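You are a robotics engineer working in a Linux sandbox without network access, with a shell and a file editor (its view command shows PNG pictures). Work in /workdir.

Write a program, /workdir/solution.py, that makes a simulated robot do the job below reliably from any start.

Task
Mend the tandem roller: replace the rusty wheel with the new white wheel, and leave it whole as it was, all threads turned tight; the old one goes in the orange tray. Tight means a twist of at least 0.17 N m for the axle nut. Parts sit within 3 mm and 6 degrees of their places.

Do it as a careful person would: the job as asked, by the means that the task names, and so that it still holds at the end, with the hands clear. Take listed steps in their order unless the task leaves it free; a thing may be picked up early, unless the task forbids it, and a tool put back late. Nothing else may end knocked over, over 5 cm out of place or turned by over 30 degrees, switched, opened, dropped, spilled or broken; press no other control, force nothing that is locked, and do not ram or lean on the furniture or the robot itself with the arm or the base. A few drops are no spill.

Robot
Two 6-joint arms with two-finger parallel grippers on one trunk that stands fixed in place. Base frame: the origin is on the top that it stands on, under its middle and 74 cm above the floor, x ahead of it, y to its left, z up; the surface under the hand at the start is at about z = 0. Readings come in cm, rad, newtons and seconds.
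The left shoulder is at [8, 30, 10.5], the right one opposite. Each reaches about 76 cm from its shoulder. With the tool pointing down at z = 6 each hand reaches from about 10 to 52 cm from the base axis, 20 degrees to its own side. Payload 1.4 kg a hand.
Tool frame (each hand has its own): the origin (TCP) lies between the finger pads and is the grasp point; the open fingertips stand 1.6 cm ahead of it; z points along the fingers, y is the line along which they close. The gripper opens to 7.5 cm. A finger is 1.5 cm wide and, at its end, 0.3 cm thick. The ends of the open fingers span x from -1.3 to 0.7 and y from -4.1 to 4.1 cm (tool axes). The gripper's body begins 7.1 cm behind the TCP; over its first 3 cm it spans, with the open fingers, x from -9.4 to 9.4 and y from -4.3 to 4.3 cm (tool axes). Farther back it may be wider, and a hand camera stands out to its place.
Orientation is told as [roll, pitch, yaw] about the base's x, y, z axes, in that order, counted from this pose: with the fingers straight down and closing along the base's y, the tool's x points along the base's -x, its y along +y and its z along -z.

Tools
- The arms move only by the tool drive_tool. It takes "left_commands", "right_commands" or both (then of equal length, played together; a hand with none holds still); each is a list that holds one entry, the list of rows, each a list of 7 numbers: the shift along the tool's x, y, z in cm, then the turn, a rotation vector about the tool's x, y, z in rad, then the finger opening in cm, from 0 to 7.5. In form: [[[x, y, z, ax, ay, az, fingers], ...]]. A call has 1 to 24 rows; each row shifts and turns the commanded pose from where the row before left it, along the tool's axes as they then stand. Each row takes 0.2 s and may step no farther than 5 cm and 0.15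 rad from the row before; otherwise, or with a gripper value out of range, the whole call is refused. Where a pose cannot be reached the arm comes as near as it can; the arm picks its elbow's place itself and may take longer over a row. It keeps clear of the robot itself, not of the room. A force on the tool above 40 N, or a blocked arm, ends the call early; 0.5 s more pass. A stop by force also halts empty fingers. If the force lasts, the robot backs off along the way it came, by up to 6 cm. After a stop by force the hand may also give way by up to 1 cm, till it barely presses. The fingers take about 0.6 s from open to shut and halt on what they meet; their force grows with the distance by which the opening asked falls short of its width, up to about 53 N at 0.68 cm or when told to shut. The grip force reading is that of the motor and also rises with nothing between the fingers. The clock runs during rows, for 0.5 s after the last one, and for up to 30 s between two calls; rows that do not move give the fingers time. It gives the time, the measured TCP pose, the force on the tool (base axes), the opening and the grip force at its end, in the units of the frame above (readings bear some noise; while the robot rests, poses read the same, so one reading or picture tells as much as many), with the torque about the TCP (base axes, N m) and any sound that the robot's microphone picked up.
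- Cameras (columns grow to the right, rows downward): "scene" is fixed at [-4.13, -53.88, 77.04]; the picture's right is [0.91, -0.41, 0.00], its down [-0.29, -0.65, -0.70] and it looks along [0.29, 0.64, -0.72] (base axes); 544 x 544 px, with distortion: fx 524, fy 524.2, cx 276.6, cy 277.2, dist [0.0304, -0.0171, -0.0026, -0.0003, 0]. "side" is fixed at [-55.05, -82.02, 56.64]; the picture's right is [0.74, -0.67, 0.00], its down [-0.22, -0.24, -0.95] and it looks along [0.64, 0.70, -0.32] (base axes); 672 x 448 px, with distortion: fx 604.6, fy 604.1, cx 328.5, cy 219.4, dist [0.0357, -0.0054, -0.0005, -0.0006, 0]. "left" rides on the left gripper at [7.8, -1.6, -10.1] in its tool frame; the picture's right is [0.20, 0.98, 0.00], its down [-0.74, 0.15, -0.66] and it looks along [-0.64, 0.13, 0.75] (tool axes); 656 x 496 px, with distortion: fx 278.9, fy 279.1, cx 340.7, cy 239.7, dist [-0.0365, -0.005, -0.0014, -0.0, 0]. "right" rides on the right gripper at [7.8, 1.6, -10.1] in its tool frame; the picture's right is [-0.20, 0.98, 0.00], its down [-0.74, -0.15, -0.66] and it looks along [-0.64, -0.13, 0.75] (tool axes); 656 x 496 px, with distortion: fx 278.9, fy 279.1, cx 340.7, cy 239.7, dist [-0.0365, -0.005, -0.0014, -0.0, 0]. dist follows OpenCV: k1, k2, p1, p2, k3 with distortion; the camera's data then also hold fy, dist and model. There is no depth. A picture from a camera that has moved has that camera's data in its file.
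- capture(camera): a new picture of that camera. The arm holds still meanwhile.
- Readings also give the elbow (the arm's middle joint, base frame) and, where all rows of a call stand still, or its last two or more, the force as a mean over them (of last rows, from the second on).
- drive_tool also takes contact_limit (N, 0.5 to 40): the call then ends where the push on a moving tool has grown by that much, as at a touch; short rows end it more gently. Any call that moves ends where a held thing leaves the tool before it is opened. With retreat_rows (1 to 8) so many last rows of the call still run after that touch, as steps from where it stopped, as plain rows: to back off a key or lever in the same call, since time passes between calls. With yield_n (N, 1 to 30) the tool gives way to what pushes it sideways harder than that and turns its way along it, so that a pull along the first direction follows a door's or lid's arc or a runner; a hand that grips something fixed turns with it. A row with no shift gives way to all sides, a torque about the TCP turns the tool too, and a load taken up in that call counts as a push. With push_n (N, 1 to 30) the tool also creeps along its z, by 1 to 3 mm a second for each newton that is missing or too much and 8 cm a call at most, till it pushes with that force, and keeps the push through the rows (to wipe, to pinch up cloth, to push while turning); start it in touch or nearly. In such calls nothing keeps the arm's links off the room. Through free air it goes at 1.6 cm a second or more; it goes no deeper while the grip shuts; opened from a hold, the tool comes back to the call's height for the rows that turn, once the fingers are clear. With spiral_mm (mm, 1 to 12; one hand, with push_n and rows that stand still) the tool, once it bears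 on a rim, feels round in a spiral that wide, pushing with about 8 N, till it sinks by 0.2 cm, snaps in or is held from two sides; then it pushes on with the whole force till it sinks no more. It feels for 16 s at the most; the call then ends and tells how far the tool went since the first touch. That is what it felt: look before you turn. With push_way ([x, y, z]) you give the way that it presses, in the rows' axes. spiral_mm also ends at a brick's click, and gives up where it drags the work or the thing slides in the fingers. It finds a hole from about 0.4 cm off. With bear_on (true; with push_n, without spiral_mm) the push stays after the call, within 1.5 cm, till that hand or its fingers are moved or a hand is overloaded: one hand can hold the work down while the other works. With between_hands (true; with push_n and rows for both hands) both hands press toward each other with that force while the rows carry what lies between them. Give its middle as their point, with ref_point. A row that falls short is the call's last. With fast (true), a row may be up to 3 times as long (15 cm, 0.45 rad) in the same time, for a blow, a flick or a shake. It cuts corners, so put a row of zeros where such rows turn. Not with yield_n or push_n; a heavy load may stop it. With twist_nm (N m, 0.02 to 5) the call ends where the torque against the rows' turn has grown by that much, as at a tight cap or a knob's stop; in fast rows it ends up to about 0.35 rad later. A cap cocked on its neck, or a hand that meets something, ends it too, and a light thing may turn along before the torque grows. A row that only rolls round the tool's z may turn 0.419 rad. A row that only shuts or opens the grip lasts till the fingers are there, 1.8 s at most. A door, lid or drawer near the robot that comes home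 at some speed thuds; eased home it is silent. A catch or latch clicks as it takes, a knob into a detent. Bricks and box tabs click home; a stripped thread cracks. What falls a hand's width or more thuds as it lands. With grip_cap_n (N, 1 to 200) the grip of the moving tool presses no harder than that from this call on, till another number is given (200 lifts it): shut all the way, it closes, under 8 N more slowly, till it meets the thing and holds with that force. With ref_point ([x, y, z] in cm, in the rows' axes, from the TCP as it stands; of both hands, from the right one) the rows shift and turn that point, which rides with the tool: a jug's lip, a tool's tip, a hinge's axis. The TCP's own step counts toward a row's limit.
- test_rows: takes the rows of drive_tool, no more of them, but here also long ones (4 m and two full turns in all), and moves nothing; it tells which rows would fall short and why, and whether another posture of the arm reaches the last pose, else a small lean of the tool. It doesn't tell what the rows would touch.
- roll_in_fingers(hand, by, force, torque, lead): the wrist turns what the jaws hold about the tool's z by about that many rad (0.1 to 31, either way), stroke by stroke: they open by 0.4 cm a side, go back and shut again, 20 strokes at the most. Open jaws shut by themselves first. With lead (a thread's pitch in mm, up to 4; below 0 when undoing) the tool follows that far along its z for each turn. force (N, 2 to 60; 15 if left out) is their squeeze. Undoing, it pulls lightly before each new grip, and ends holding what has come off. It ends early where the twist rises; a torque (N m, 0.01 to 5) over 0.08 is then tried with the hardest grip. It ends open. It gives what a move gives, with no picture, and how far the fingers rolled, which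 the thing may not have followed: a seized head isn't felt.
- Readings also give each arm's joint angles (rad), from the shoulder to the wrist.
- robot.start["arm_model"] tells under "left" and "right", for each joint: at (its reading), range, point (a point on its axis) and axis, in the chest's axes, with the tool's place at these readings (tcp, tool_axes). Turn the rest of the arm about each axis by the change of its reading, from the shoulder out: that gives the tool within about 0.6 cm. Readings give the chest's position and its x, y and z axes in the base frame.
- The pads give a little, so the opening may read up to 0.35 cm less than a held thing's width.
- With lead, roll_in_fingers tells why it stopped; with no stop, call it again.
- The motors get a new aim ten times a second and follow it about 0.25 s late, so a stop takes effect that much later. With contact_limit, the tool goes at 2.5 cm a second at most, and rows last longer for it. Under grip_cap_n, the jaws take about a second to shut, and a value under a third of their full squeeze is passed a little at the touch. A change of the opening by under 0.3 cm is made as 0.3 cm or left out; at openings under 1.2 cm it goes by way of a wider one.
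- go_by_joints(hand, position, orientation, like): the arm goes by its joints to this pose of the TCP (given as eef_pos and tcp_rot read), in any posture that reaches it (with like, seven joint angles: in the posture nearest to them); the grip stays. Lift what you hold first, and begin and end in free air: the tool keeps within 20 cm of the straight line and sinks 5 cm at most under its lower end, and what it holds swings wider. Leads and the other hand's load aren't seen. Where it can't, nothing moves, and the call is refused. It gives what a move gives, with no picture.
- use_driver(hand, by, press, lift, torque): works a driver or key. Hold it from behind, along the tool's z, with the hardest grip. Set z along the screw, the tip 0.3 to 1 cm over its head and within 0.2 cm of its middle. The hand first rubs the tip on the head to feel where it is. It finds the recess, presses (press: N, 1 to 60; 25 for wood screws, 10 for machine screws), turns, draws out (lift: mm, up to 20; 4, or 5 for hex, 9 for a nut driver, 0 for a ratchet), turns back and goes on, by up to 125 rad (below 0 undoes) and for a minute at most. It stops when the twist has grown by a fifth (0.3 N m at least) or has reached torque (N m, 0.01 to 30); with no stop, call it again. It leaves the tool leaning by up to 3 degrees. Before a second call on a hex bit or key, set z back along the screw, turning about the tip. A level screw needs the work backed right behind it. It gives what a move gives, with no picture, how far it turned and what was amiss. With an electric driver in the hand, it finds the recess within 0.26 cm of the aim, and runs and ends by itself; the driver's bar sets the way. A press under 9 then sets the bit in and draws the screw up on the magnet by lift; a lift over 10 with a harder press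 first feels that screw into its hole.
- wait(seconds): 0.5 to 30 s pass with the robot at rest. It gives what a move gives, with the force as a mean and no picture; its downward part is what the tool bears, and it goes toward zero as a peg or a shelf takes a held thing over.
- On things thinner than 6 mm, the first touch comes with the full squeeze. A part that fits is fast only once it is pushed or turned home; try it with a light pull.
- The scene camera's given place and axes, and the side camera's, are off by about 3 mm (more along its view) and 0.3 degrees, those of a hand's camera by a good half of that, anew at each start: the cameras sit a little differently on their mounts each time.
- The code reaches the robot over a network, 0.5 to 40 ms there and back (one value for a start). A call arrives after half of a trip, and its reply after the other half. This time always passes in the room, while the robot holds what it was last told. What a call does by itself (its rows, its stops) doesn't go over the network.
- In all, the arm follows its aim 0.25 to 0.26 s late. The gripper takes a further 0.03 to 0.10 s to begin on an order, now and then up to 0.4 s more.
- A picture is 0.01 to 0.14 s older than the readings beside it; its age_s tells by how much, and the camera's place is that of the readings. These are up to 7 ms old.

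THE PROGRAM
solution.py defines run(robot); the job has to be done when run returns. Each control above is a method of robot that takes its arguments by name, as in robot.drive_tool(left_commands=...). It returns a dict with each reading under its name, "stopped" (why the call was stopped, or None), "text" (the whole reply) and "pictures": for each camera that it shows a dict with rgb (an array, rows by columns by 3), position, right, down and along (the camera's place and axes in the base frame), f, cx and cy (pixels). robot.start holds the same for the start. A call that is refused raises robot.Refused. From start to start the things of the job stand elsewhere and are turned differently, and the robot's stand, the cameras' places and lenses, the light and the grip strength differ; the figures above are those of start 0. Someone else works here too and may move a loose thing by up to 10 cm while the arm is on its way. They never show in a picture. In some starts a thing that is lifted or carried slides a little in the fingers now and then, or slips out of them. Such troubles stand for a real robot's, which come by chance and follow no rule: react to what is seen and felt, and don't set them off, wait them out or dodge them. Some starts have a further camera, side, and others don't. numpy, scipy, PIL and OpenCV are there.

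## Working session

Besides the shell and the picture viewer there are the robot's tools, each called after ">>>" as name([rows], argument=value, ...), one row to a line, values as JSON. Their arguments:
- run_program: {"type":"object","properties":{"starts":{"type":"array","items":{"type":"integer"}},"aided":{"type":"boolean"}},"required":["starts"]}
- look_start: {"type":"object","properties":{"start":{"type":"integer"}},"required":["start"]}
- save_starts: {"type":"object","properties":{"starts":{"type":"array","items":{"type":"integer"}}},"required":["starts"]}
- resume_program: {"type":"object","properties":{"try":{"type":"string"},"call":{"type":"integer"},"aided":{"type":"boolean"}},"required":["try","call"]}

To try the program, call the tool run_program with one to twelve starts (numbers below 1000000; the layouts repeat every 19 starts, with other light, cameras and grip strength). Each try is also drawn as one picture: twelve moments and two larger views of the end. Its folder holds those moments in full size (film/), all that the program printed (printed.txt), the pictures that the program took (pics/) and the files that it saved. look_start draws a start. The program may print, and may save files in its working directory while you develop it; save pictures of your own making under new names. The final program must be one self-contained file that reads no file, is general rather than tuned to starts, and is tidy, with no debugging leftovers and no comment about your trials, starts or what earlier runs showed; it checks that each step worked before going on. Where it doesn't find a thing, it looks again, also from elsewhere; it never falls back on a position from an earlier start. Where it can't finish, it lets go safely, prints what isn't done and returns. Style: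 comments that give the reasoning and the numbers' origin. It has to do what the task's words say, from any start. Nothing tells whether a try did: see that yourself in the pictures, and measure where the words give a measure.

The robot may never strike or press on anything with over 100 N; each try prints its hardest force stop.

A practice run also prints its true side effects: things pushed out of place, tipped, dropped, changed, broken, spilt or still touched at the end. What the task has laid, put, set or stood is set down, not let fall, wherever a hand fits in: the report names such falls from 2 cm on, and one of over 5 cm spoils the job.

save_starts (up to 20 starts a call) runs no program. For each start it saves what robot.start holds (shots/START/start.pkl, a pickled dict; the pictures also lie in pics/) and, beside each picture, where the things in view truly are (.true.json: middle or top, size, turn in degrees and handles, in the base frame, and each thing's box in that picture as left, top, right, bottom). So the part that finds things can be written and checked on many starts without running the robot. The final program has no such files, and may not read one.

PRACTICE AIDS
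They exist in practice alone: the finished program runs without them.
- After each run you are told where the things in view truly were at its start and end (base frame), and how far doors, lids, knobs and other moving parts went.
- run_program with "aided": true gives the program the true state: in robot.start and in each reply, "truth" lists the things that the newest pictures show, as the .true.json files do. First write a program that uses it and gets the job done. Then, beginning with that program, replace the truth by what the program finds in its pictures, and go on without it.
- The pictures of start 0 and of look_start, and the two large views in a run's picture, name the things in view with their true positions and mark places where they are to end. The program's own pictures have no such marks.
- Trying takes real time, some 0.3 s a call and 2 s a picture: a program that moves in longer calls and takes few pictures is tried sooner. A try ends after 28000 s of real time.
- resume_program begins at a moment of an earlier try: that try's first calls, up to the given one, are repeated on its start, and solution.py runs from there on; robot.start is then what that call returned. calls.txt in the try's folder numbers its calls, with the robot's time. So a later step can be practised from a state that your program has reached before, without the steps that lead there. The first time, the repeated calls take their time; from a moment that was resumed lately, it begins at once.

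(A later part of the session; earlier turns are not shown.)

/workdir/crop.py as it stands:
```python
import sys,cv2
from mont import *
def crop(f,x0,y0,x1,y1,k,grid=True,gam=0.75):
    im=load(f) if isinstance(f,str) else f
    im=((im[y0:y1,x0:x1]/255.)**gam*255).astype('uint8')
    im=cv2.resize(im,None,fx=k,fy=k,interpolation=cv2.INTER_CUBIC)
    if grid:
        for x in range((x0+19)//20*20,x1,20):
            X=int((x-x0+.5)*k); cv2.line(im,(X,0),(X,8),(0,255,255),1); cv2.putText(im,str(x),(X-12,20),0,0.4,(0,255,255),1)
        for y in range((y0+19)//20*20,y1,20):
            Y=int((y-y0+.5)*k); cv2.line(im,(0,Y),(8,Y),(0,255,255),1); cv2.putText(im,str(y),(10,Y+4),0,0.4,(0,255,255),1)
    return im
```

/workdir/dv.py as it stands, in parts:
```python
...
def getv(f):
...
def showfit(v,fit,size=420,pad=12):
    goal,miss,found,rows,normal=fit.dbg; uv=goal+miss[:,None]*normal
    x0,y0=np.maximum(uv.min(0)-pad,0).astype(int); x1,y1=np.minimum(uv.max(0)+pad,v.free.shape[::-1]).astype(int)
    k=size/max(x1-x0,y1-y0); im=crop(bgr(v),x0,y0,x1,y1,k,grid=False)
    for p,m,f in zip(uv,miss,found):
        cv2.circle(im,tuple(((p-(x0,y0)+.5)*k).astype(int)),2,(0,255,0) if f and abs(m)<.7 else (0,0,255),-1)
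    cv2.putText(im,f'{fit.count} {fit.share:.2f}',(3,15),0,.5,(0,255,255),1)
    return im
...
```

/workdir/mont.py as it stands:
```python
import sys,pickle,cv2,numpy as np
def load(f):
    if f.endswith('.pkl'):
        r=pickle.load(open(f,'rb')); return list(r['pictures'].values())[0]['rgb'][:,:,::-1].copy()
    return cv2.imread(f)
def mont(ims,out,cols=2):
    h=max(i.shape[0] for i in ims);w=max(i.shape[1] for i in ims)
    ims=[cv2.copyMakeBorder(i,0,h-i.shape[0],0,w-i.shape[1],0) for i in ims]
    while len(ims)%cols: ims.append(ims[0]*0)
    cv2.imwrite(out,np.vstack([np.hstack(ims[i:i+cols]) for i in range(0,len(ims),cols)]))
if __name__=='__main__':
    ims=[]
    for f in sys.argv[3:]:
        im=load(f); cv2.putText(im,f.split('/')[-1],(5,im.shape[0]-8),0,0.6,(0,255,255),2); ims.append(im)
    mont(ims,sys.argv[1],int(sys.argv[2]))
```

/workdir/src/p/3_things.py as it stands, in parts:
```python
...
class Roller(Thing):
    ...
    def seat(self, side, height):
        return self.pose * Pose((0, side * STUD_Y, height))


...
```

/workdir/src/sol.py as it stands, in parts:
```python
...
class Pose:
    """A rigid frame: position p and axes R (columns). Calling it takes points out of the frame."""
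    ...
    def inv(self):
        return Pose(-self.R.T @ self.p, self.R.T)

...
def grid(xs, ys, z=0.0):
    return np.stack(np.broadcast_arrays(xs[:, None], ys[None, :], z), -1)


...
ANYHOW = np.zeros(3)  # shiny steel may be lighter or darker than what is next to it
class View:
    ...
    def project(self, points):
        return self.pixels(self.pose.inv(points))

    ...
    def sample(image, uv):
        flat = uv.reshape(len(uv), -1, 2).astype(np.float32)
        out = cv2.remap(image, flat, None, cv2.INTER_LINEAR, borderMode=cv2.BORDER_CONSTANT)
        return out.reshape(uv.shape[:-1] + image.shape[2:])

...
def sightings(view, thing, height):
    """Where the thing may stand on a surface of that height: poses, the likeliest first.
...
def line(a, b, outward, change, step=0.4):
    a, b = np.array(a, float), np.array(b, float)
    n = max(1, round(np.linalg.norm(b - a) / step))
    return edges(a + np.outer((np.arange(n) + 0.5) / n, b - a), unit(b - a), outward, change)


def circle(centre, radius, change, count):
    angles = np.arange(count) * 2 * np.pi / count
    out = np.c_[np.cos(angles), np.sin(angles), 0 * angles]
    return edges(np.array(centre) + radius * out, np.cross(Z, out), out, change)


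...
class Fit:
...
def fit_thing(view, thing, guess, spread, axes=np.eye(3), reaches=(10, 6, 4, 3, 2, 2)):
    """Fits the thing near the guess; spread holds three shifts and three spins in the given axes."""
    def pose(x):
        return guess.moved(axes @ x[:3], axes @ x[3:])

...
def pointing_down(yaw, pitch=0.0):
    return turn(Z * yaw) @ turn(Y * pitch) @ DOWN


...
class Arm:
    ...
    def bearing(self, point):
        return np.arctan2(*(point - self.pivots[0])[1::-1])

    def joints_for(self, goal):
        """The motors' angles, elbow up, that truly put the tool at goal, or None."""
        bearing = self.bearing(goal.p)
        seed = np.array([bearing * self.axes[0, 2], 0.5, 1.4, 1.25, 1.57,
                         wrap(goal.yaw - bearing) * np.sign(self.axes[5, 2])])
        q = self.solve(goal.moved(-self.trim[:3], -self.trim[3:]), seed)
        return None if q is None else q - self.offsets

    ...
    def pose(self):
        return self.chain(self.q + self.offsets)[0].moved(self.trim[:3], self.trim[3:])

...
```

View /workdir/runs/014_start0/film.png

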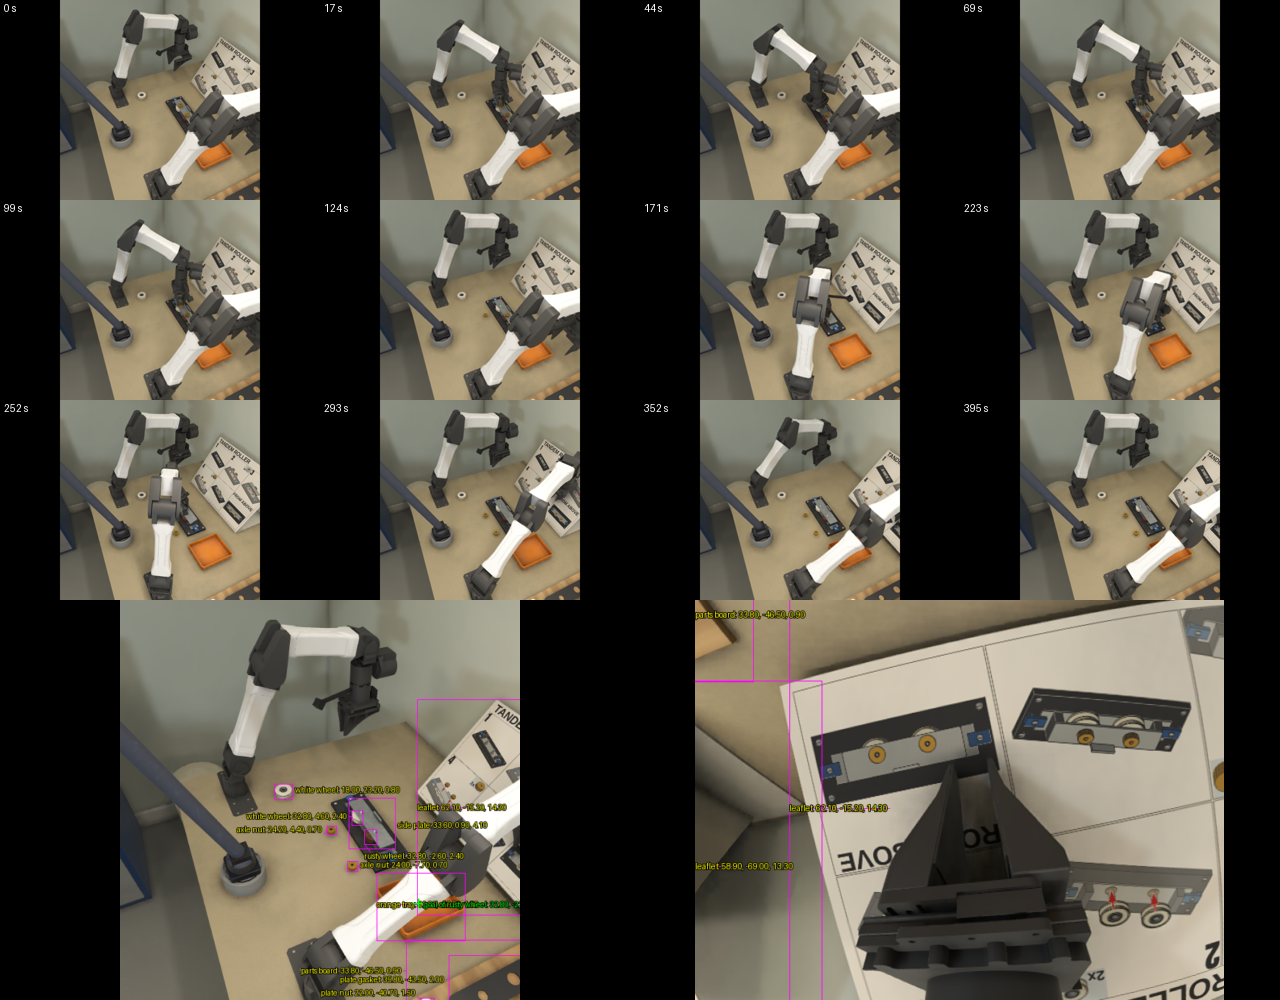

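```bash
cd /workdir && for s in 0 1 3; do grep -E "STEP|^.* cal " runs/014_start$s/log.txt | cut -c1-200; stat -c '%y %n' runs/014_start$s/state0.pkl runs/014_start$s/log.txt; done; for s in 1 3; do awk '/STEP 3/,/PRINT/' runs/014_start$s/log.txt | cut -c1-200 | head -36; done
```

```text
[0 0s] === STEP 0 find the roller real 0s
[1 0s] === STEP 1 take the first nut off real 3s
[47 120s] === STEP 2 take the second nut off real 248s
[90 238s] === STEP 3 lift the side plate off real 481s
[175 395s] cal [(array([-0.28, -0.13,  0.33]), 0.9390243902439024), (array([ 0.41, -0.05, -0.22]), 0.9512195121951219)] real 841s
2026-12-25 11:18:35.210421209 +0000 runs/014_start0/state0.pkl
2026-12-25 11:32:36.033104282 +0000 runs/014_start0/log.txt
[0 0s] === STEP 0 find the roller real 0s
[1 0s] === STEP 1 take the first nut off real 3s
[46 117s] === STEP 2 take the second nut off real 244s
[167 313s] === STEP 3 lift the side plate off real 640s
[182 328s] === STEP 4 tell which wheel is rusty real 674s
[183 328s] === STEP 5 put the rusty wheel in the tray real 675s
[508 978s] cal [(array([-0.17,  0.03,  0.04]), 0.9878048780487805), (array([-0.1 ,  0.02,  0.12]), 0.9024390243902439)] real 1681s
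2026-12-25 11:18:36.129064129 +0000 runs/014_start1/state0.pkl
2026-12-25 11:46:37.449144507 +0000 runs/014_start1/log.txt
[0 0s] === STEP 0 find the roller real 0s
[1 0s] === STEP 1 take the first nut off real 3s
[45 116s] === STEP 2 take the second nut off real 238s
[102 251s] === STEP 3 lift the side plate off real 513s
[120 274s] === STEP 4 tell which wheel is rusty real 555s
[121 274s] === STEP 5 put the rusty wheel in the tray real 557s
[295 480s] cal [(array([0.07, 0.  , 0.1 ]), 1.0), (array([-0.2 ,  0.01,  0.21]), 0.9878048780487805)] real 945s
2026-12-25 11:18:35.207926855 +0000 runs/014_start3/state0.pkl
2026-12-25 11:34:19.845109245 +0000 runs/014_start3/log.txt
[167 313s] === STEP 3 lift the side plate off real 640s
[167 313s] go left [2.65 0.   5.45] -90 tilt 0
[168 314s]    travel [-9.31 -7.87  3.57] -> [-9.41 -7.78  3.27] yaw -60 tilt 1.5 w 3.82 g 0.0 F [0.4, -1.2, -1.9] T 0.05
[170 317s] look left 71 1.0 corr [ 0.   -0.2   0.15] [-0.8 -0.1 -0.3] at [ 2.7  -0.06  7.2 ] yaw -91 tilt 0.7 w 2.13
[170 317s]    seen side plate 97 0.85 [-0.    0.01  3.37] tilt 0.3 yaw 0.0 0.97 true [0.  0.  3.3] tilt 0 yaw -90.0
[171 319s]    travel [2.65 0.01 5.52] -> [2.52 0.   5.44] yaw -91 tilt 0.2 w 2.13 g 0.1 F [-0.2, -0.4, 1.5] T -0.08
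[172 320s]    jaws 0 [ 2.5  -0.03  5.43] yaw -91 tilt 0.2 w 0.34 g 51.3 F [0.7, -0.8, 4.1] T -0.01
[173 320s] overview scene
[174 320s] look left 67 1.0 corr [0.09 0.11 0.02] [-0.  -0.2  0.1] at [2.59 0.08 5.46] yaw -90 tilt 0.1 w 0.34
[174 320s] spot side plate [-16.43 -11.42  -0.  ]
[174 320s] go left [-13.78 -11.46   2.07] -90 tilt 0
[175 321s]    travel [2.59 0.08 7.22] -> [2.59 0.08 6.81] yaw -90 tilt 0.5 w 0.34 g 50.8 F [-5.5, 4.7, -4.0] T -0.01
[177 324s] look left 59 0.87 corr [-0.01  0.37 -0.25] [ 0.8  0.2 -0. ] at [-13.83 -11.11   2.29] yaw -91 tilt 0.8 w 0.34
[177 324s]    held side plate 83 0.9 [-16.45 -11.2    0.12] tilt 0.7 yaw -0.6 [-0.15 -2.62  2.17] x [-0.19  0.03  0.1  -0.   -0.   -0.  ] true [-16.3 -11.2   0. ] tilt 0 yaw -90.0
[178 325s]    travel [-13.81 -11.28   1.96] -> [-13.64 -11.17   2.19] yaw -90 tilt 0.3 w 0.34 g 50.7 F [3.1, -4.9, 6.6] T -0.05
[180 327s]    jaws 2.1 [-13.68 -11.19   2.23] yaw -91 tilt 0.4 w 2.05 g 0.0 F [2.4, -4.2, 0.7] T 0.0
[181 328s]    travel [-13.68 -11.19   3.82] -> [-13.66 -11.04   3.62] yaw -90 tilt 0.3 w 2.05 g 0.1 F [0.5, 0.1, -2.6] T 0.01
[182 328s] look left 62 0.87 corr [-0.17 -0.07  0.01] [-0.1  0.  -0.3] at [-13.83 -11.11   3.63] yaw -91 tilt 0.2 w 2.05
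[182 328s]    seen side plate 93 0.86 [-16.4  -11.35   0.14] tilt 0.7 yaw -0.6 0.97 true [-16.2 -11.4   0. ] tilt 0 yaw -90.0
[182 328s] === STEP 4 tell which wheel is rusty real 674s
[183 328s] overview scene
[183 328s] === STEP 5 put the rusty wheel in the tray real 675s
[184 328s] go right [-6.59 -7.63 10.  ] 49 tilt 0
[184 328s] go left [ 2.15 22.97 11.54] 0 tilt 1
[185 329s]    travel [-13.83 -11.11   3.94] -> [-13.86 -10.99   3.68] yaw -91 tilt 0.5 w 2.05 g 0.1 F [0.9, -1.0, -1.5] T 0.0
[188 338s] look right 92 0.97 corr [-0.24  0.33 -0.12] [-2.3 -1.8  1.1] at [-7.21 -7.21  9.91] yaw 50 tilt 2.6 w 7.49
[188 338s] go right [  0.07 -23.93  10.  ] 22 tilt 0
[190 342s] look right 95 0.84 corr [-0.19 -0.07  0.18] [ 0.4 -0.2  0.3] at [ -0.1  -24.04   9.82] yaw 22 tilt 0.2 w 7.49
[190 342s]    seen orange tray 77 1.0 [ -0.04 -23.64   0.07] tilt 0.4 yaw -0.1 0.9 true [  0.  -23.5   0. ] tilt 0 yaw -90.0
[190 342s] go right [ 0.  -3.6  3.4] -60 tilt 0
[192 346s] look right 84 1.0 corr [ 0.18 -0.17 -0.16] [-0.3  0.1 -0.1] at [ 0.21 -3.6   6.7 ] yaw -60 tilt 0.2 w 6.29
[192 346s]    NOT rusty wheel 59 0.59 [-0.   -3.6   1.59] tilt 0.7 yaw 0.0 1.0 true [ 0.  -3.6  1.6] tilt 0 yaw -90.0
[193 346s] overview scene
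[193 346s] go right [  2.32 -35.83  12.2 ] 0 tilt 1
[195 351s] overview scene
[195 351s] go right [-0.43 -3.18  5.2 ] 150 tilt 0
[102 251s] === STEP 3 lift the side plate off real 513s
[102 251s] go left [2.65 0.   5.45] -90 tilt 0
[102 251s] go right [  7.62 -30.74  12.67] 0 tilt 1
[105 260s] look left 75 1.0 corr [0.21 0.13 0.05] [-0.1 -0.1  0.1] at [2.89 0.1  7.26] yaw -90 tilt 0.5 w 2.06
[105 260s]    seen side plate 105 0.85 [-0.01 -0.08  3.38] tilt 0.1 yaw -1.2 0.82 true [ 0.  -0.1  3.3] tilt 0 yaw -91.0
[106 261s]    travel [ 2.64 -0.14  7.26] -> [ 2.85 -0.02  7.39] yaw -91 tilt 0.5 w 2.06 g 0.0 F [-3.5, 6.0, -1.5] T 0.05
[107 262s]    travel [ 2.64 -0.14  5.53] -> [2.56 0.1  5.37] yaw -91 tilt 0.3 w 2.06 g 0.0 F [0.8, -0.1, 1.2] T -0.04
[108 263s]    settle 0.48 calls 1
[109 264s]    jaws 0 [ 2.57 -0.03  5.52] yaw -91 tilt 0.3 w 0.35 g 58.2 F [-1.8, 5.2, 0.1] T 0.06
[110 264s] overview scene
[111 264s] look left 65 0.97 corr [0.01 0.12 0.  ] [ 0.1 -0.1 -0.1] at [2.58 0.09 5.52] yaw -91 tilt 0.2 w 0.35
[111 264s] spot side plate [-11.23  17.8    0.  ]
[111 264s] go left [-8.58 17.9   2.15] -90 tilt 0
[112 266s]    travel [2.58 0.09 7.29] -> [2.51 0.18 6.68] yaw -91 tilt 0.3 w 0.35 g 58.2 F [-1.9, 3.1, -4.1] T 0.1
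[113 267s]    travel [2.51 0.18 7.3 ] -> [2.54 0.14 7.48] yaw -91 tilt 0.3 w 0.35 g 58.0 F [-2.4, 3.8, -3.9] T 0.0
[115 270s] look left 36 0.78 corr [-0.13 -0.13 -0.03] [-0.1  0.2 -0.2] at [-8.81 18.06  2.92] yaw -91 tilt 0.3 w 0.35
[115 270s]    held side plate 84 0.88 [-11.41  17.92   0.3 ] tilt 1.3 yaw -0.9 [-0.18 -2.59  2.63] x [-0.08  0.06  0.48  0.   -0.02  0.  ] true [-11.4  17.7   0. ] tilt 1 yaw -91.0
[116 271s]    travel [-8.64 17.92  2.43] -> [-8.78 18.22  2.66] yaw -90 tilt 1.5 w 0.35 g 57.8 F [-2.8, 4.0, 1.4] T -0.1
[118 273s]    jaws 2.1 [-8.76 18.33  2.72] yaw -90 tilt 1.5 w 2.13 g 0.0 F [0.1, -0.7, -1.7] T 0.05
[119 274s]    travel [-8.76 18.33  3.86] -> [-8.57 18.21  4.37] yaw -90 tilt 1.1 w 2.13 g 0.0 F [0.4, -1.0, -2.4] T 0.05
[120 274s] look left 42 0.86 corr [-0.01  0.01  0.02] [-0.  -0.1  0. ] at [-8.58 18.22  4.38] yaw -90 tilt 1.1 w 2.13
[120 274s]    seen side plate 105 0.88 [-11.33  18.21   0.09] tilt 0.5 yaw -0.6 0.92 true [-11.3  18.    0. ] tilt 0 yaw -91.0
[120 274s] === STEP 4 tell which wheel is rusty real 555s
[121 274s] overview scene
[121 274s] === STEP 5 put the rusty wheel in the tray real 557s
[121 274s] go right [  2.74 -23.96  10.  ] 14 tilt 0
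[121 274s] go left [ 7.62 28.22 12.07] 0 tilt 1
[124 280s] look right 95 0.87 corr [-0.24 -0.36  0.26] [ 0.2 -0.1 -0.1] at [  2.33 -24.19  10.06] yaw 14 tilt 0.4 w 3.85
[124 280s]    NOT orange tray 30 0.37 [  1.63 -25.04  -0.12] tilt 0.4 yaw -90.0 0.76 true [  0.  -23.5   0. ] tilt 0 yaw -90.0
[124 280s]    seen orange tray 48 0.77 [  1.49 -23.64   0.12] tilt 0.2 yaw -0.1 0.91 true [  0.  -23.5   0. ] tilt 0 yaw -90.0
[124 280s] go right [ 0.  -3.6  3.4] 120 tilt 0
[126 286s] look right 111 0.94 corr [ 0.24  0.07 -0.28] [ 0.1 -0.   0.1] at [ 0.22 -3.5   6.54] yaw 120 tilt 0.3 w 6.33
[126 286s]    NOT rusty wheel 59 0.59 [ 0.02 -3.65  1.69] tilt 0.1 yaw 0.0 1.0 true [ 0.  -3.6  1.6] tilt 0 yaw -90.0
[127 286s] overview scene
[127 286s] go right [  7.62 -30.74  12.67] 0 tilt 1
[130 292s] overview scene
```

```bash
cd /workdir && awk '/STEP 2/,/STEP 3/' runs/014_start1/log.txt | cut -c1-170 | head -50; echo;  awk '/STEP 2/,/STEP 3/' runs/014_start3/log.txt | cut -c1-170 | head -24
```

```text
[46 117s] === STEP 2 take the second nut off real 244s
[46 117s] go left [ 0.   -3.6   5.55] 25 tilt 0
[48 121s] look left 135 0.92 corr [-0.1  -0.05  0.03] [-0.2 -0.3 -0.4] at [-0.02 -3.67  7.39] yaw 24 tilt 0.7 w 3.77
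[48 121s]    height axle nut 56 1.0 [-0.   -3.59  3.59] tilt 0.0 yaw 0.0  true [ 0.  -3.6  3.6] tilt 0 yaw -90.0
[49 122s]    travel [ 0.   -3.6   5.55] -> [ 0.02 -3.51  5.52] yaw 25 tilt 0.1 w 3.77 g 0.0 F [-0.1, -1.0, 1.1] T -0.1
[50 124s]    roll 54 [-0.17 -3.6   5.52] yaw 78 tilt 0.3 w 2.26 g 46.6 F [3.6, -1.8, 0.7] T -0.08 true [ 0.  -3.6  3.6] tilt 0 yaw -37.0
[51 126s]    roll -53 [ 0.17 -3.6   5.75] yaw 26 tilt 0.5 w 3.77 g 0.0 F [-6.2, 3.6, -1.3] T 0.04 true [ 0.  -3.6  3.6] tilt 0 yaw -36.0
[52 127s]    settle 0.49 calls 1
[53 129s]    roll 54 [-0.13 -3.45  5.57] yaw 79 tilt 0.2 w 2.29 g 46.1 F [3.4, -0.7, 2.0] T -0.07 true [ 0.  -3.6  3.6] tilt 0 yaw 16.0
[54 131s]    roll -54 [ 0.07 -3.71  5.69] yaw 25 tilt 0.6 w 3.77 g 0.0 F [-4.9, 4.0, -1.2] T 0.04 true [ 0.  -3.6  3.6] tilt 0 yaw 17.0
[55 131s] look left 127 0.9 corr [0.17 0.18 0.02] [ 0.  -0.2  0.4] at [ 0.25 -3.52  5.71] yaw 26 tilt 0.8 w 3.77
[55 131s]    height axle nut 56 1.0 [-0.02 -3.59  3.63] tilt 0.1 yaw -0.0  true [ 0.  -3.6  3.6] tilt 0 yaw 17.0
[56 133s]    roll 54 [-0.02 -3.3   5.71] yaw 79 tilt 0.1 w 2.26 g 44.4 F [4.0, -2.5, 2.2] T -0.1 true [ 0.  -3.6  3.6] tilt 0 yaw 69.0
[57 135s]    roll -54 [ 0.14 -3.74  5.79] yaw 26 tilt 0.4 w 3.85 g 0.1 F [-6.3, 4.9, -1.8] T 0.05 true [ 0.  -3.6  3.6] tilt 0 yaw 70.0
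[58 136s]    settle 0.77 calls 1
[59 138s]    roll 54 [-0.04 -3.56  5.66] yaw 78 tilt 0.0 w 2.21 g 51.1 F [3.8, -2.7, 1.3] T -0.05 true [ 0.  -3.6  3.7] tilt 0 yaw 123.0
[60 140s]    roll -53 [ 0.06 -3.68  5.74] yaw 26 tilt 0.4 w 3.82 g 0.1 F [-5.7, 4.0, -1.4] T 0.04 true [ 0.  -3.6  3.7] tilt 0 yaw 123.0
[61 141s]    settle 0.51 calls 1
[62 143s]    roll 54 [-0.05 -3.62  5.56] yaw 78 tilt 0.2 w 2.26 g 43.3 F [4.1, -2.6, 1.8] T -0.07 true [ 0.  -3.6  3.7] tilt 0 yaw 177.0
[63 145s]    roll -53 [ 0.31 -3.71  5.83] yaw 25 tilt 0.3 w 3.77 g 0.1 F [-5.3, 4.0, -2.1] T 0.05 true [ 0.  -3.6  3.7] tilt 0 yaw 177.0
[64 146s]    settle 0.63 calls 1
[65 146s] look left 128 0.9 corr [ 0.04  0.01 -0.02] [0.1 0.  0. ] at [ 0.1  -3.55  5.65] yaw 25 tilt 0.3 w 3.77
[65 146s]    height axle nut 56 1.0 [-0.01 -3.59  3.69] tilt 0.1 yaw 0.0  true [ 0.  -3.6  3.7] tilt 0 yaw 177.0
[66 148s]    roll 54 [ 0.02 -3.46  5.63] yaw 78 tilt 0.4 w 2.29 g 46.3 F [4.7, -1.7, 1.2] T -0.1 true [ 0.  -3.6  3.7] tilt 0 yaw -130.0
[67 150s]    roll -53 [ 0.21 -3.68  5.82] yaw 25 tilt 0.4 w 3.77 g 0.0 F [-4.7, 4.3, -1.2] T 0.04 true [ 0.  -3.6  3.7] tilt 0 yaw -129.0
[71 152s]    settle 1.23 calls 4
[72 154s]    roll 54 [-0.   -3.55  5.8 ] yaw 78 tilt 0.2 w 2.26 g 45.4 F [3.6, -2.0, 2.1] T -0.1 true [ 0.  -3.6  3.7] tilt 0 yaw -77.0
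[73 156s]    roll -53 [ 0.09 -3.76  5.81] yaw 25 tilt 0.6 w 3.77 g 0.0 F [-6.0, 5.1, 0.0] T 0.04 true [ 0.  -3.6  3.7] tilt 0 yaw -76.0
[74 157s]    settle 0.8 calls 1
[75 159s]    roll 54 [-0.05 -3.65  5.68] yaw 79 tilt 0.3 w 2.24 g 44.0 F [4.7, -2.0, 1.7] T -0.08 true [ 0.  -3.6  3.7] tilt 0 yaw -23.0
[76 161s]    roll -54 [ 0.11 -3.81  5.73] yaw 26 tilt 0.2 w 3.85 g 0.1 F [-6.5, 4.3, -1.7] T 0.07 true [ 0.  -3.6  3.7] tilt 0 yaw -22.0
[77 161s] look left 130 0.91 corr [-0.03  0.02 -0.01] [-0.1  0.  -0. ] at [ 0.08 -3.79  5.72] yaw 26 tilt 0.3 w 3.85
[77 161s]    height axle nut 56 1.0 [-0.01 -3.59  3.72] tilt 0.1 yaw -0.0  true [ 0.  -3.6  3.7] tilt 0 yaw -22.0
[78 163s]    roll 54 [-0.05 -3.57  5.72] yaw 79 tilt 0.2 w 2.24 g 41.2 F [4.4, -1.7, 1.4] T -0.07 true [ 0.  -3.6  3.7] tilt 0 yaw 31.0
[79 165s]    roll -54 [ 0.08 -3.76  5.75] yaw 26 tilt 0.6 w 3.85 g 0.0 F [-6.2, 4.6, -2.0] T 0.07 true [ 0.  -3.6  3.7] tilt 0 yaw 32.0
[80 166s]    settle 0.9 calls 1
[81 168s]    roll 54 [-0.04 -3.55  5.73] yaw 78 tilt 0.4 w 2.26 g 42.3 F [3.5, -1.5, 2.0] T -0.02 true [ 0.  -3.6  3.7] tilt 0 yaw 85.0
[82 170s]    roll -53 [ 0.02 -3.72  5.75] yaw 25 tilt 0.2 w 3.77 g 0.1 F [-5.6, 5.4, -1.8] T 0.02 true [ 0.  -3.6  3.7] tilt 0 yaw 86.0
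[83 170s]    settle 0.46 calls 1
[84 172s]    roll 54 [-0.06 -3.6   5.47] yaw 77 tilt 0.3 w 2.29 g 47.0 F [3.6, -0.8, 1.4] T -0.04 true [ 0.  -3.6  3.8] tilt 0 yaw 139.0
[85 174s]    roll -52 [ 0.21 -3.62  5.75] yaw 25 tilt 0.6 w 3.77 g 0.1 F [-5.7, 4.3, -1.4] T 0.05 true [ 0.  -3.6  3.8] tilt 0 yaw 139.0
[87 176s]    settle 0.42 calls 2
[88 176s] look left 131 0.93 corr [ 0.01 -0.07  0.05] [-0.   0.  -0.1] at [ 0.09 -3.63  5.69] yaw 26 tilt 0.1 w 3.77
[88 176s]    height axle nut 56 1.0 [-0.02 -3.58  3.77] tilt 0.1 yaw -0.0  true [ 0.  -3.6  3.8] tilt 0 yaw 139.0
[89 178s]    roll 54 [-0.02 -3.53  5.69] yaw 79 tilt 0.4 w 2.26 g 44.5 F [4.1, -2.1, 1.6] T -0.08 true [ 0.  -3.6  3.8] tilt 0 yaw -169.0
[90 180s]    roll -54 [ 0.07 -3.7   5.73] yaw 26 tilt 0.2 w 3.77 g 0.0 F [-5.0, 4.4, -3.0] T 0.06 true [ 0.  -3.6  3.8] tilt 0 yaw -169.0
[91 182s]    roll 54 [-0.02 -3.55  5.72] yaw 79 tilt 0.2 w 2.21 g 44.4 F [3.5, -1.1, 1.0] T -0.07 true [ 0.  -3.6  3.8] tilt 0 yaw -116.0
[92 184s]    roll -54 [-0.01 -3.62  5.68] yaw 25 tilt 0.0 w 3.82 g 0.1 F [-4.1, 2.6, -2.2] T 0.08 true [ 0.  -3.6  3.8] tilt 0 yaw -115.0
[93 186s]    roll 54 [-0.05 -3.64  5.68] yaw 78 tilt 0.2 w 2.26 g 41.7 F [3.1, -1.7, 1.3] T -0.07 true [ 0.  -3.6  3.8] tilt 0 yaw -61.0
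[94 188s]    roll -53 [ 0.1  -3.56  5.78] yaw 25 tilt 0.2 w 3.85 g 0.1 F [-5.6, 4.7, -1.0] T 0.05 true [ 0.  -3.6  3.8] tilt 0 yaw -61.0

[45 116s] === STEP 2 take the second nut off real 238s
[46 116s] go right [-1.79 -2.12 10.  ] 50 tilt 0
[46 116s] go left [ 7.62 28.22 12.07] 0 tilt 1
[49 124s] look right 142 0.93 corr [-1.35  2.1  -0.1 ] [ 3.5 -4.3  1.6] at [-3.26  0.06 10.03] yaw 52 tilt 5.6 w 7.49
[49 124s] go right [ 0.   -3.6   5.55] -71 tilt 0
[52 131s] look right 72 1.0 corr [-0.38  0.06  0.18] [0.1 0.4 0.2] at [-0.36 -3.86  6.92] yaw -71 tilt 0.7 w 3.81
[52 131s]    height axle nut 56 1.0 [ 0.04 -3.59  3.56] tilt 0.2 yaw 0.0  true [ 0.  -3.6  3.6] tilt 0 yaw -90.0
[53 132s]    travel [ 0.   -3.6   6.92] -> [-0.   -3.72  6.86] yaw -71 tilt 0.2 w 3.81 g 0.1 F [-4.2, -2.8, -1.0] T 0.03
[54 133s]    travel [ 0.   -3.6   5.55] -> [-0.26 -3.72  5.37] yaw -71 tilt 0.5 w 3.81 g 0.0 F [-0.3, -0.2, 1.8] T -0.01
[55 134s]    settle 0.55 calls 1
[56 139s]    roll 235 [-0.19 -3.72  5.69] yaw 162 tilt 0.7 w 2.24 g 48.0 F [1.5, 3.0, 2.4] T -0.09 true [ 0.  -3.6  3.7] tilt 0 yaw 145.0
[57 143s]    roll -233 [-0.   -3.85  5.28] yaw -71 tilt 0.7 w 3.81 g 0.1 F [3.9, 2.3, 0.6] T 0.01 true [ 0.  -3.6  3.7] tilt 0 yaw 146.0
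[58 144s]    settle 0.77 calls 1
[59 148s]    roll 235 [-0.36 -3.66  5.53] yaw 163 tilt 0.9 w 2.27 g 48.5 F [1.7, 2.5, 0.9] T -0.06 true [ 0.  -3.6  3.7] tilt 0 yaw 20.0
[60 153s]    roll -234 [ 0.13 -3.9   5.29] yaw -71 tilt 0.8 w 3.74 g 0.0 F [4.9, 2.9, 0.5] T 0.05 true [ 0.  -3.6  3.7] tilt 0 yaw 21.0
[61 154s]    settle 0.9 calls 1
[62 154s] look right 70 1.0 corr [ 0.1  -0.2  -0.05] [-0.  -0.4 -0.3] at [ 0.23 -3.97  5.37] yaw -70 tilt 0.7 w 3.74
[62 154s]    height axle nut 55 0.98 [ 0.01 -3.59  3.71] tilt 0.1 yaw -0.0  true [ 0.  -3.6  3.7] tilt 0 yaw 21.0
[63 158s]    roll 235 [-0.37 -3.82  5.48] yaw 164 tilt 0.4 w 2.27 g 52.2 F [2.7, 3.3, 1.6] T -0.05 true [ 0.  -3.6  3.8] tilt 0 yaw -106.0
[64 163s]    roll -235 [ 0.07 -3.87  5.41] yaw -71 tilt 0.6 w 3.78 g 0.0 F [4.9, 1.8, 0.0] T 0.0 true [ 0.  -3.6  3.8] tilt 0 yaw -106.0
[65 164s]    settle 0.61 calls 1
[66 168s]    roll 235 [-0.02 -3.9   5.8 ] yaw 162 tilt 0.3 w 2.27 g 51.1 F [2.1, 2.3, 2.2] T -0.09 true [ 0.  -3.6  3.9] tilt 0 yaw 126.0
[67 172s]    roll -233 [-0.07 -3.74  5.4 ] yaw -71 tilt 0.5 w 3.74 g 0.0 F [5.0, 2.1, 1.1] T 0.04 true [ 0.  -3.6  3.9] tilt 0 yaw 127.0
[68 173s]    settle 0.65 calls 1
```

```bash
cd /workdir && cat > tmp/w1.py <<'E'
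import sys; sys.path.insert(0,'/workdir')
from dv import *
ims=[]
for f in ('014_start1/v0192_right','014_start3/v0126_right'):
    v=getv('runs/'+f+'.pkl'); j=v.job
    for th,side in ((j.rusty,-1),(j.kept,1)):
        fit=fit_thing(v,th,j.roller.seat(side,1.6),(1,1,.3,.03,.03,.1)); print(fit.x,fit.count,fit.share)
        ims.append(showfit(v,fit,600))
mont(ims,'tmp/a.png',2)
E
python3 tmp/w1.py
```

```text
[-0.    0.   -0.01 -0.01 -0.    0.  ] 59 0.59
[-0.07  0.04  0.09 -0.   -0.    0.  ] 27 0.3375
[ 0.02 -0.05  0.09 -0.   -0.   -0.  ] 59 0.59
[-0.01 -0.07  0.08  0.01 -0.   -0.  ] 61 0.6931818181818182
```

View /workdir/tmp/a.png

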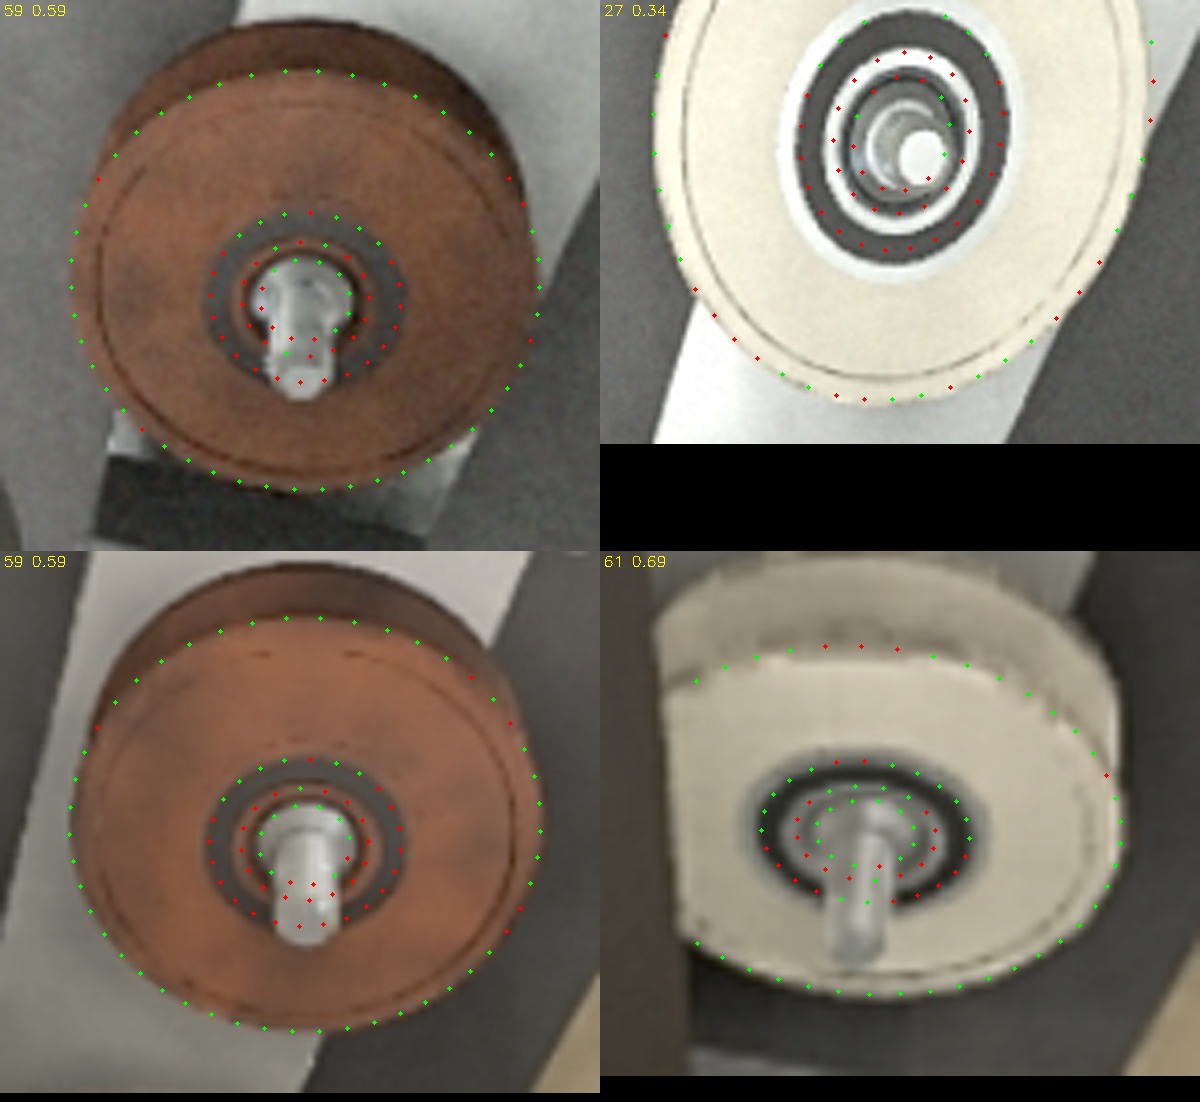

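```bash
cd /workdir && cat > tmp/w2.py <<'E'
import sys; sys.path.insert(0,'/workdir')
from dv import *
class Rim(Wheel):
    def outline(s,eye): return circle((0,0,1.6),2.39,ANYHOW,64)
ims=[]
for f,th,side in (('014_start1/v0192_right','rust',-1),('014_start3/v0126_right','rust',-1),('014_start1/v0192_right','white',1),('014_start3/v0126_right','white',1)):
    v=getv('runs/'+f+'.pkl'); j=v.job
    fit=fit_thing(v,Rim(th),j.roller.seat(side,1.6),(.2,.2,.001,.001,.001,.001)); print(fit.x,fit.count,fit.share, fit.pose.inv(v.pose.p))
    r=np.arange(-1.5,1.5,.005); im=v.sample(v.rgb,v.project(fit.pose(grid(r,r,1.6))))[:,:,::-1].astype('uint8').copy()
    for k in np.arange(-1.4,1.5,.1):
        p=int((k+1.5)/.005); L=12 if round(k*10)%5==0 else 5
        cv2.line(im,(p,300-L),(p,300+L),(0,255,255),1); cv2.line(im,(300-L,p),(300+L,p),(0,255,255),1)
    ims.append(im)
mont(ims,'tmp/a.png',2)
E
python3 tmp/w2.py; ls runs/014_start1/v*right.pkl | wc -l; grep -E "seen|NOT" runs/014_start1/log.txt | awk '{print $3,$4,$5}' | sort | uniq -c
```

```text
[-0.    0.01 -0.   -0.    0.    0.  ] 59 0.921875 [-2.16  7.47 15.17]
[ 0.01  0.    0.    0.   -0.   -0.  ] 61 0.953125 [ 2.51 -7.42 14.85]
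[-0.04 -0.02  0.    0.   -0.   -0.  ] 30 0.7142857142857143 [-2.13  0.3  15.17]
[-0.03  0.02  0.    0.   -0.   -0.  ] 44 0.8979591836734694 [  2.55 -14.64  14.85]
73
     48 NOT rusty wheel
      2 seen axle nut
      6 seen orange tray
      2 seen side plate
```

View /workdir/tmp/a.png

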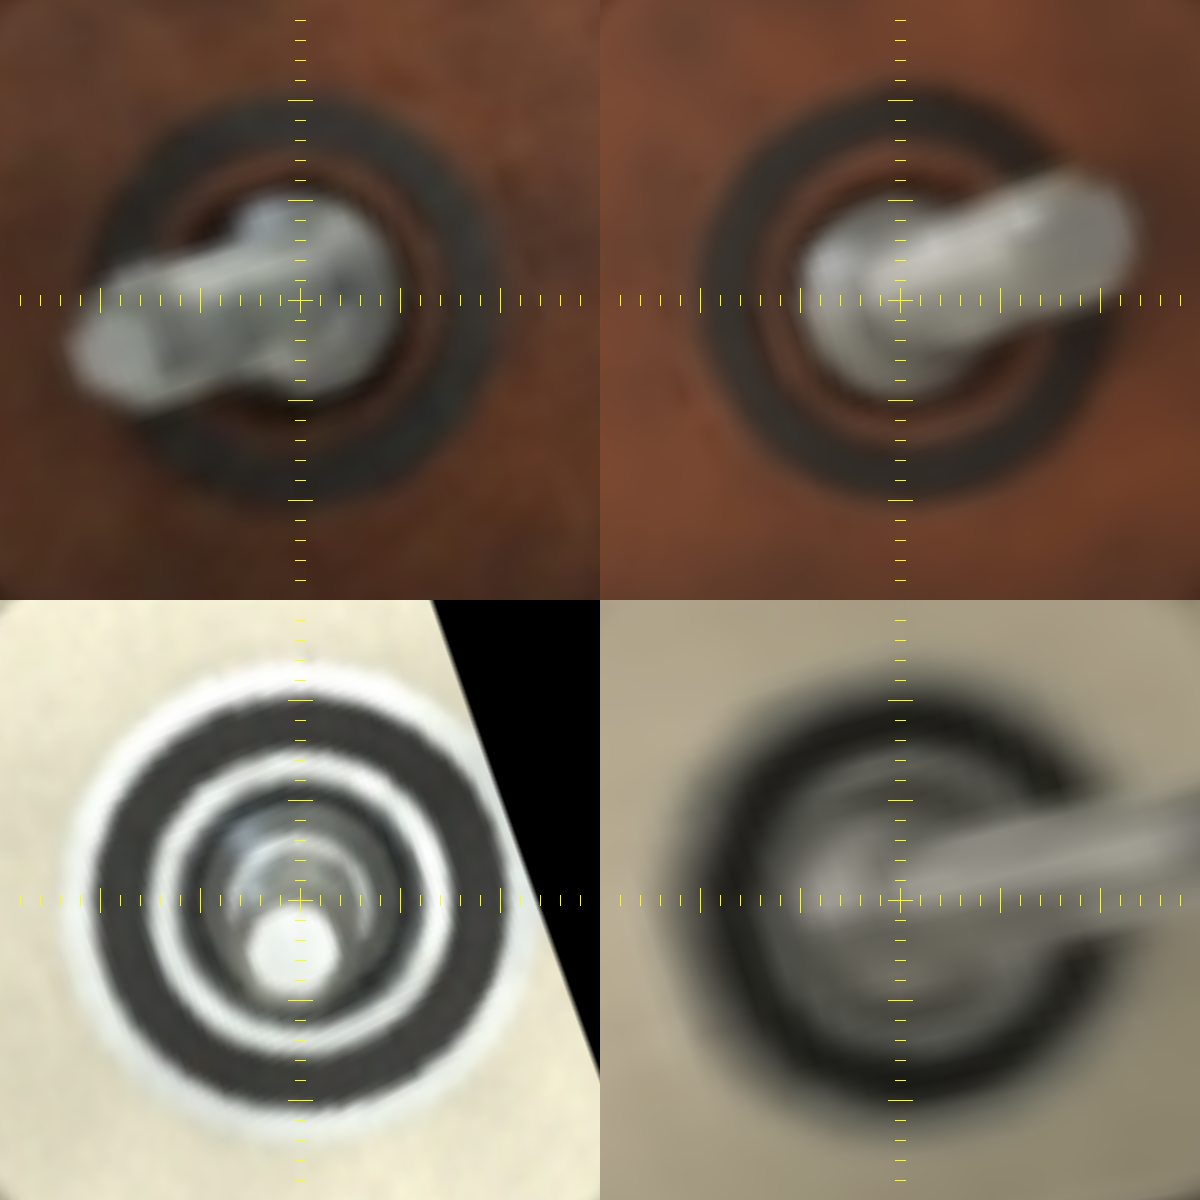

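```bash
cd /workdir && cat > tmp/k1.py <<'E'
import sys; sys.path.insert(0,'/workdir')
from dv import *
j=getv('runs/014_start1/v0192_right.pkl').job
print(j.arms[0].limits.T, j.arms[0].offsets,j.arms[1].offsets)
for arm in j.arms:
  for p in ((37.8,2.4),(37.8,-2.6)):
    print(arm.side,p)
    for z in (5.55,6.3):
        out=[]
        for tw in np.arange(-2,2.1,.4):
            q=arm.joints_for(Pose((*p,z),pointing_down(arm.bearing(np.array([*p,0]))+tw)))
            out.append(np.nan if q is None else arm.limits[3,1]-q[3])
        print(z,np.round(out,3).tolist())
E
python3 tmp/k1.py
```

```text
[[-2.58 -1.54  0.03 -1.54  0.03 -2.06]
 [ 3.02  2.06  3.05  1.54  3.11  2.06]] [-0.    0.   -0.   -0.07 -0.01  0.07] [ 0.01  0.   -0.    0.01  0.05 -0.01]
left (37.8, 2.4)
5.55 [0.231, 0.18, 0.117, 0.052, -0.004, -0.028, -0.006, 0.05, 0.115, 0.177, 0.23]
6.3 [0.203, 0.15, 0.086, 0.017, -0.044, -0.071, -0.046, 0.015, 0.084, 0.148, 0.201]
left (37.8, -2.6)
5.55 [0.121, 0.038, -0.095, nan, nan, nan, nan, nan, -0.104, 0.033, 0.118]
6.3 [0.09, 0.003, -0.156, nan, nan, nan, nan, nan, -0.171, -0.003, 0.087]
right (37.8, 2.4)
5.55 [0.272, 0.214, 0.142, 0.06, -0.02, -0.061, -0.016, 0.064, 0.145, 0.217, 0.274]
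6.3 [0.244, 0.184, 0.109, 0.021, -0.078, -0.164, -0.073, 0.025, 0.113, 0.187, 0.246]
right (37.8, -2.6)
5.55 [0.358, 0.317, 0.27, 0.225, 0.19, 0.178, 0.192, 0.227, 0.273, 0.319, 0.359]
6.3 [0.33, 0.289, 0.241, 0.195, 0.159, 0.146, 0.161, 0.197, 0.244, 0.291, 0.332]
```

```bash
cd /workdir && cat > tmp/t1.py <<'E'
import sys; sys.path.insert(0,'/workdir')
from dv import *
ims=[]
for f in ('014_start1/v0190_right','014_start3/v0124_right'):
    v=getv('runs/'+f+'.pkl'); j=v.job
    print(j.roller.pose.inv(j.tray.pose.p),j.tray.pose.yaw,[(j.roller.pose.inv(p.p),p.yaw,p.score) for p in sightings(v,j.tray,0.)])
    fit=fit_thing(v,j.tray,j.roller.pose*Pose((0,-23.5,0)),(1,1,.3,.03,.03,.1)); print(fit.x,fit.count,fit.share)
    ims.append(showfit(v,fit,600,200))
for f in ('014_start1/v0170_left','014_start1/v0177_left'):
    v=getv('runs/'+f+'.pkl'); j=v.job
    fit=fit_thing(v,j.plate,j.plate.pose if not v.arm.part else v.arm.pose*v.arm.held,(1,1,.3,.03,.03,.1)); print(fit.x,fit.count,fit.share)
    ims.append(showfit(v,fit,600,20))
mont(ims,'tmp/a.png',2)
E
python3 tmp/t1.py
```

```text
[  0.07 -23.93  -0.  ] -1.7763568394002505e-15 [(array([  1.07, -23.43,  -0.  ]), np.float64(-1.7763568394002505e-15), np.float64(0.7611807584762573))]
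[-0.04 -0.14  0.07 -0.01  0.   -0.  ] 77 1.0
[  2.74 -23.96   0.  ] -1.5707963267948966 [(array([  1.49, -23.46,   0.  ]), np.float64(-1.7763568394002505e-15), np.float64(0.6696259379386902))]
[-0.07 -0.14  0.13 -0.01  0.   -0.  ] 58 1.0
[-0.    0.01  0.07 -0.    0.   -0.  ] 97 0.8508771929824561
[ 0.03 -0.2  -0.1  -0.   -0.01  0.  ] 84 0.9130434782608695
```

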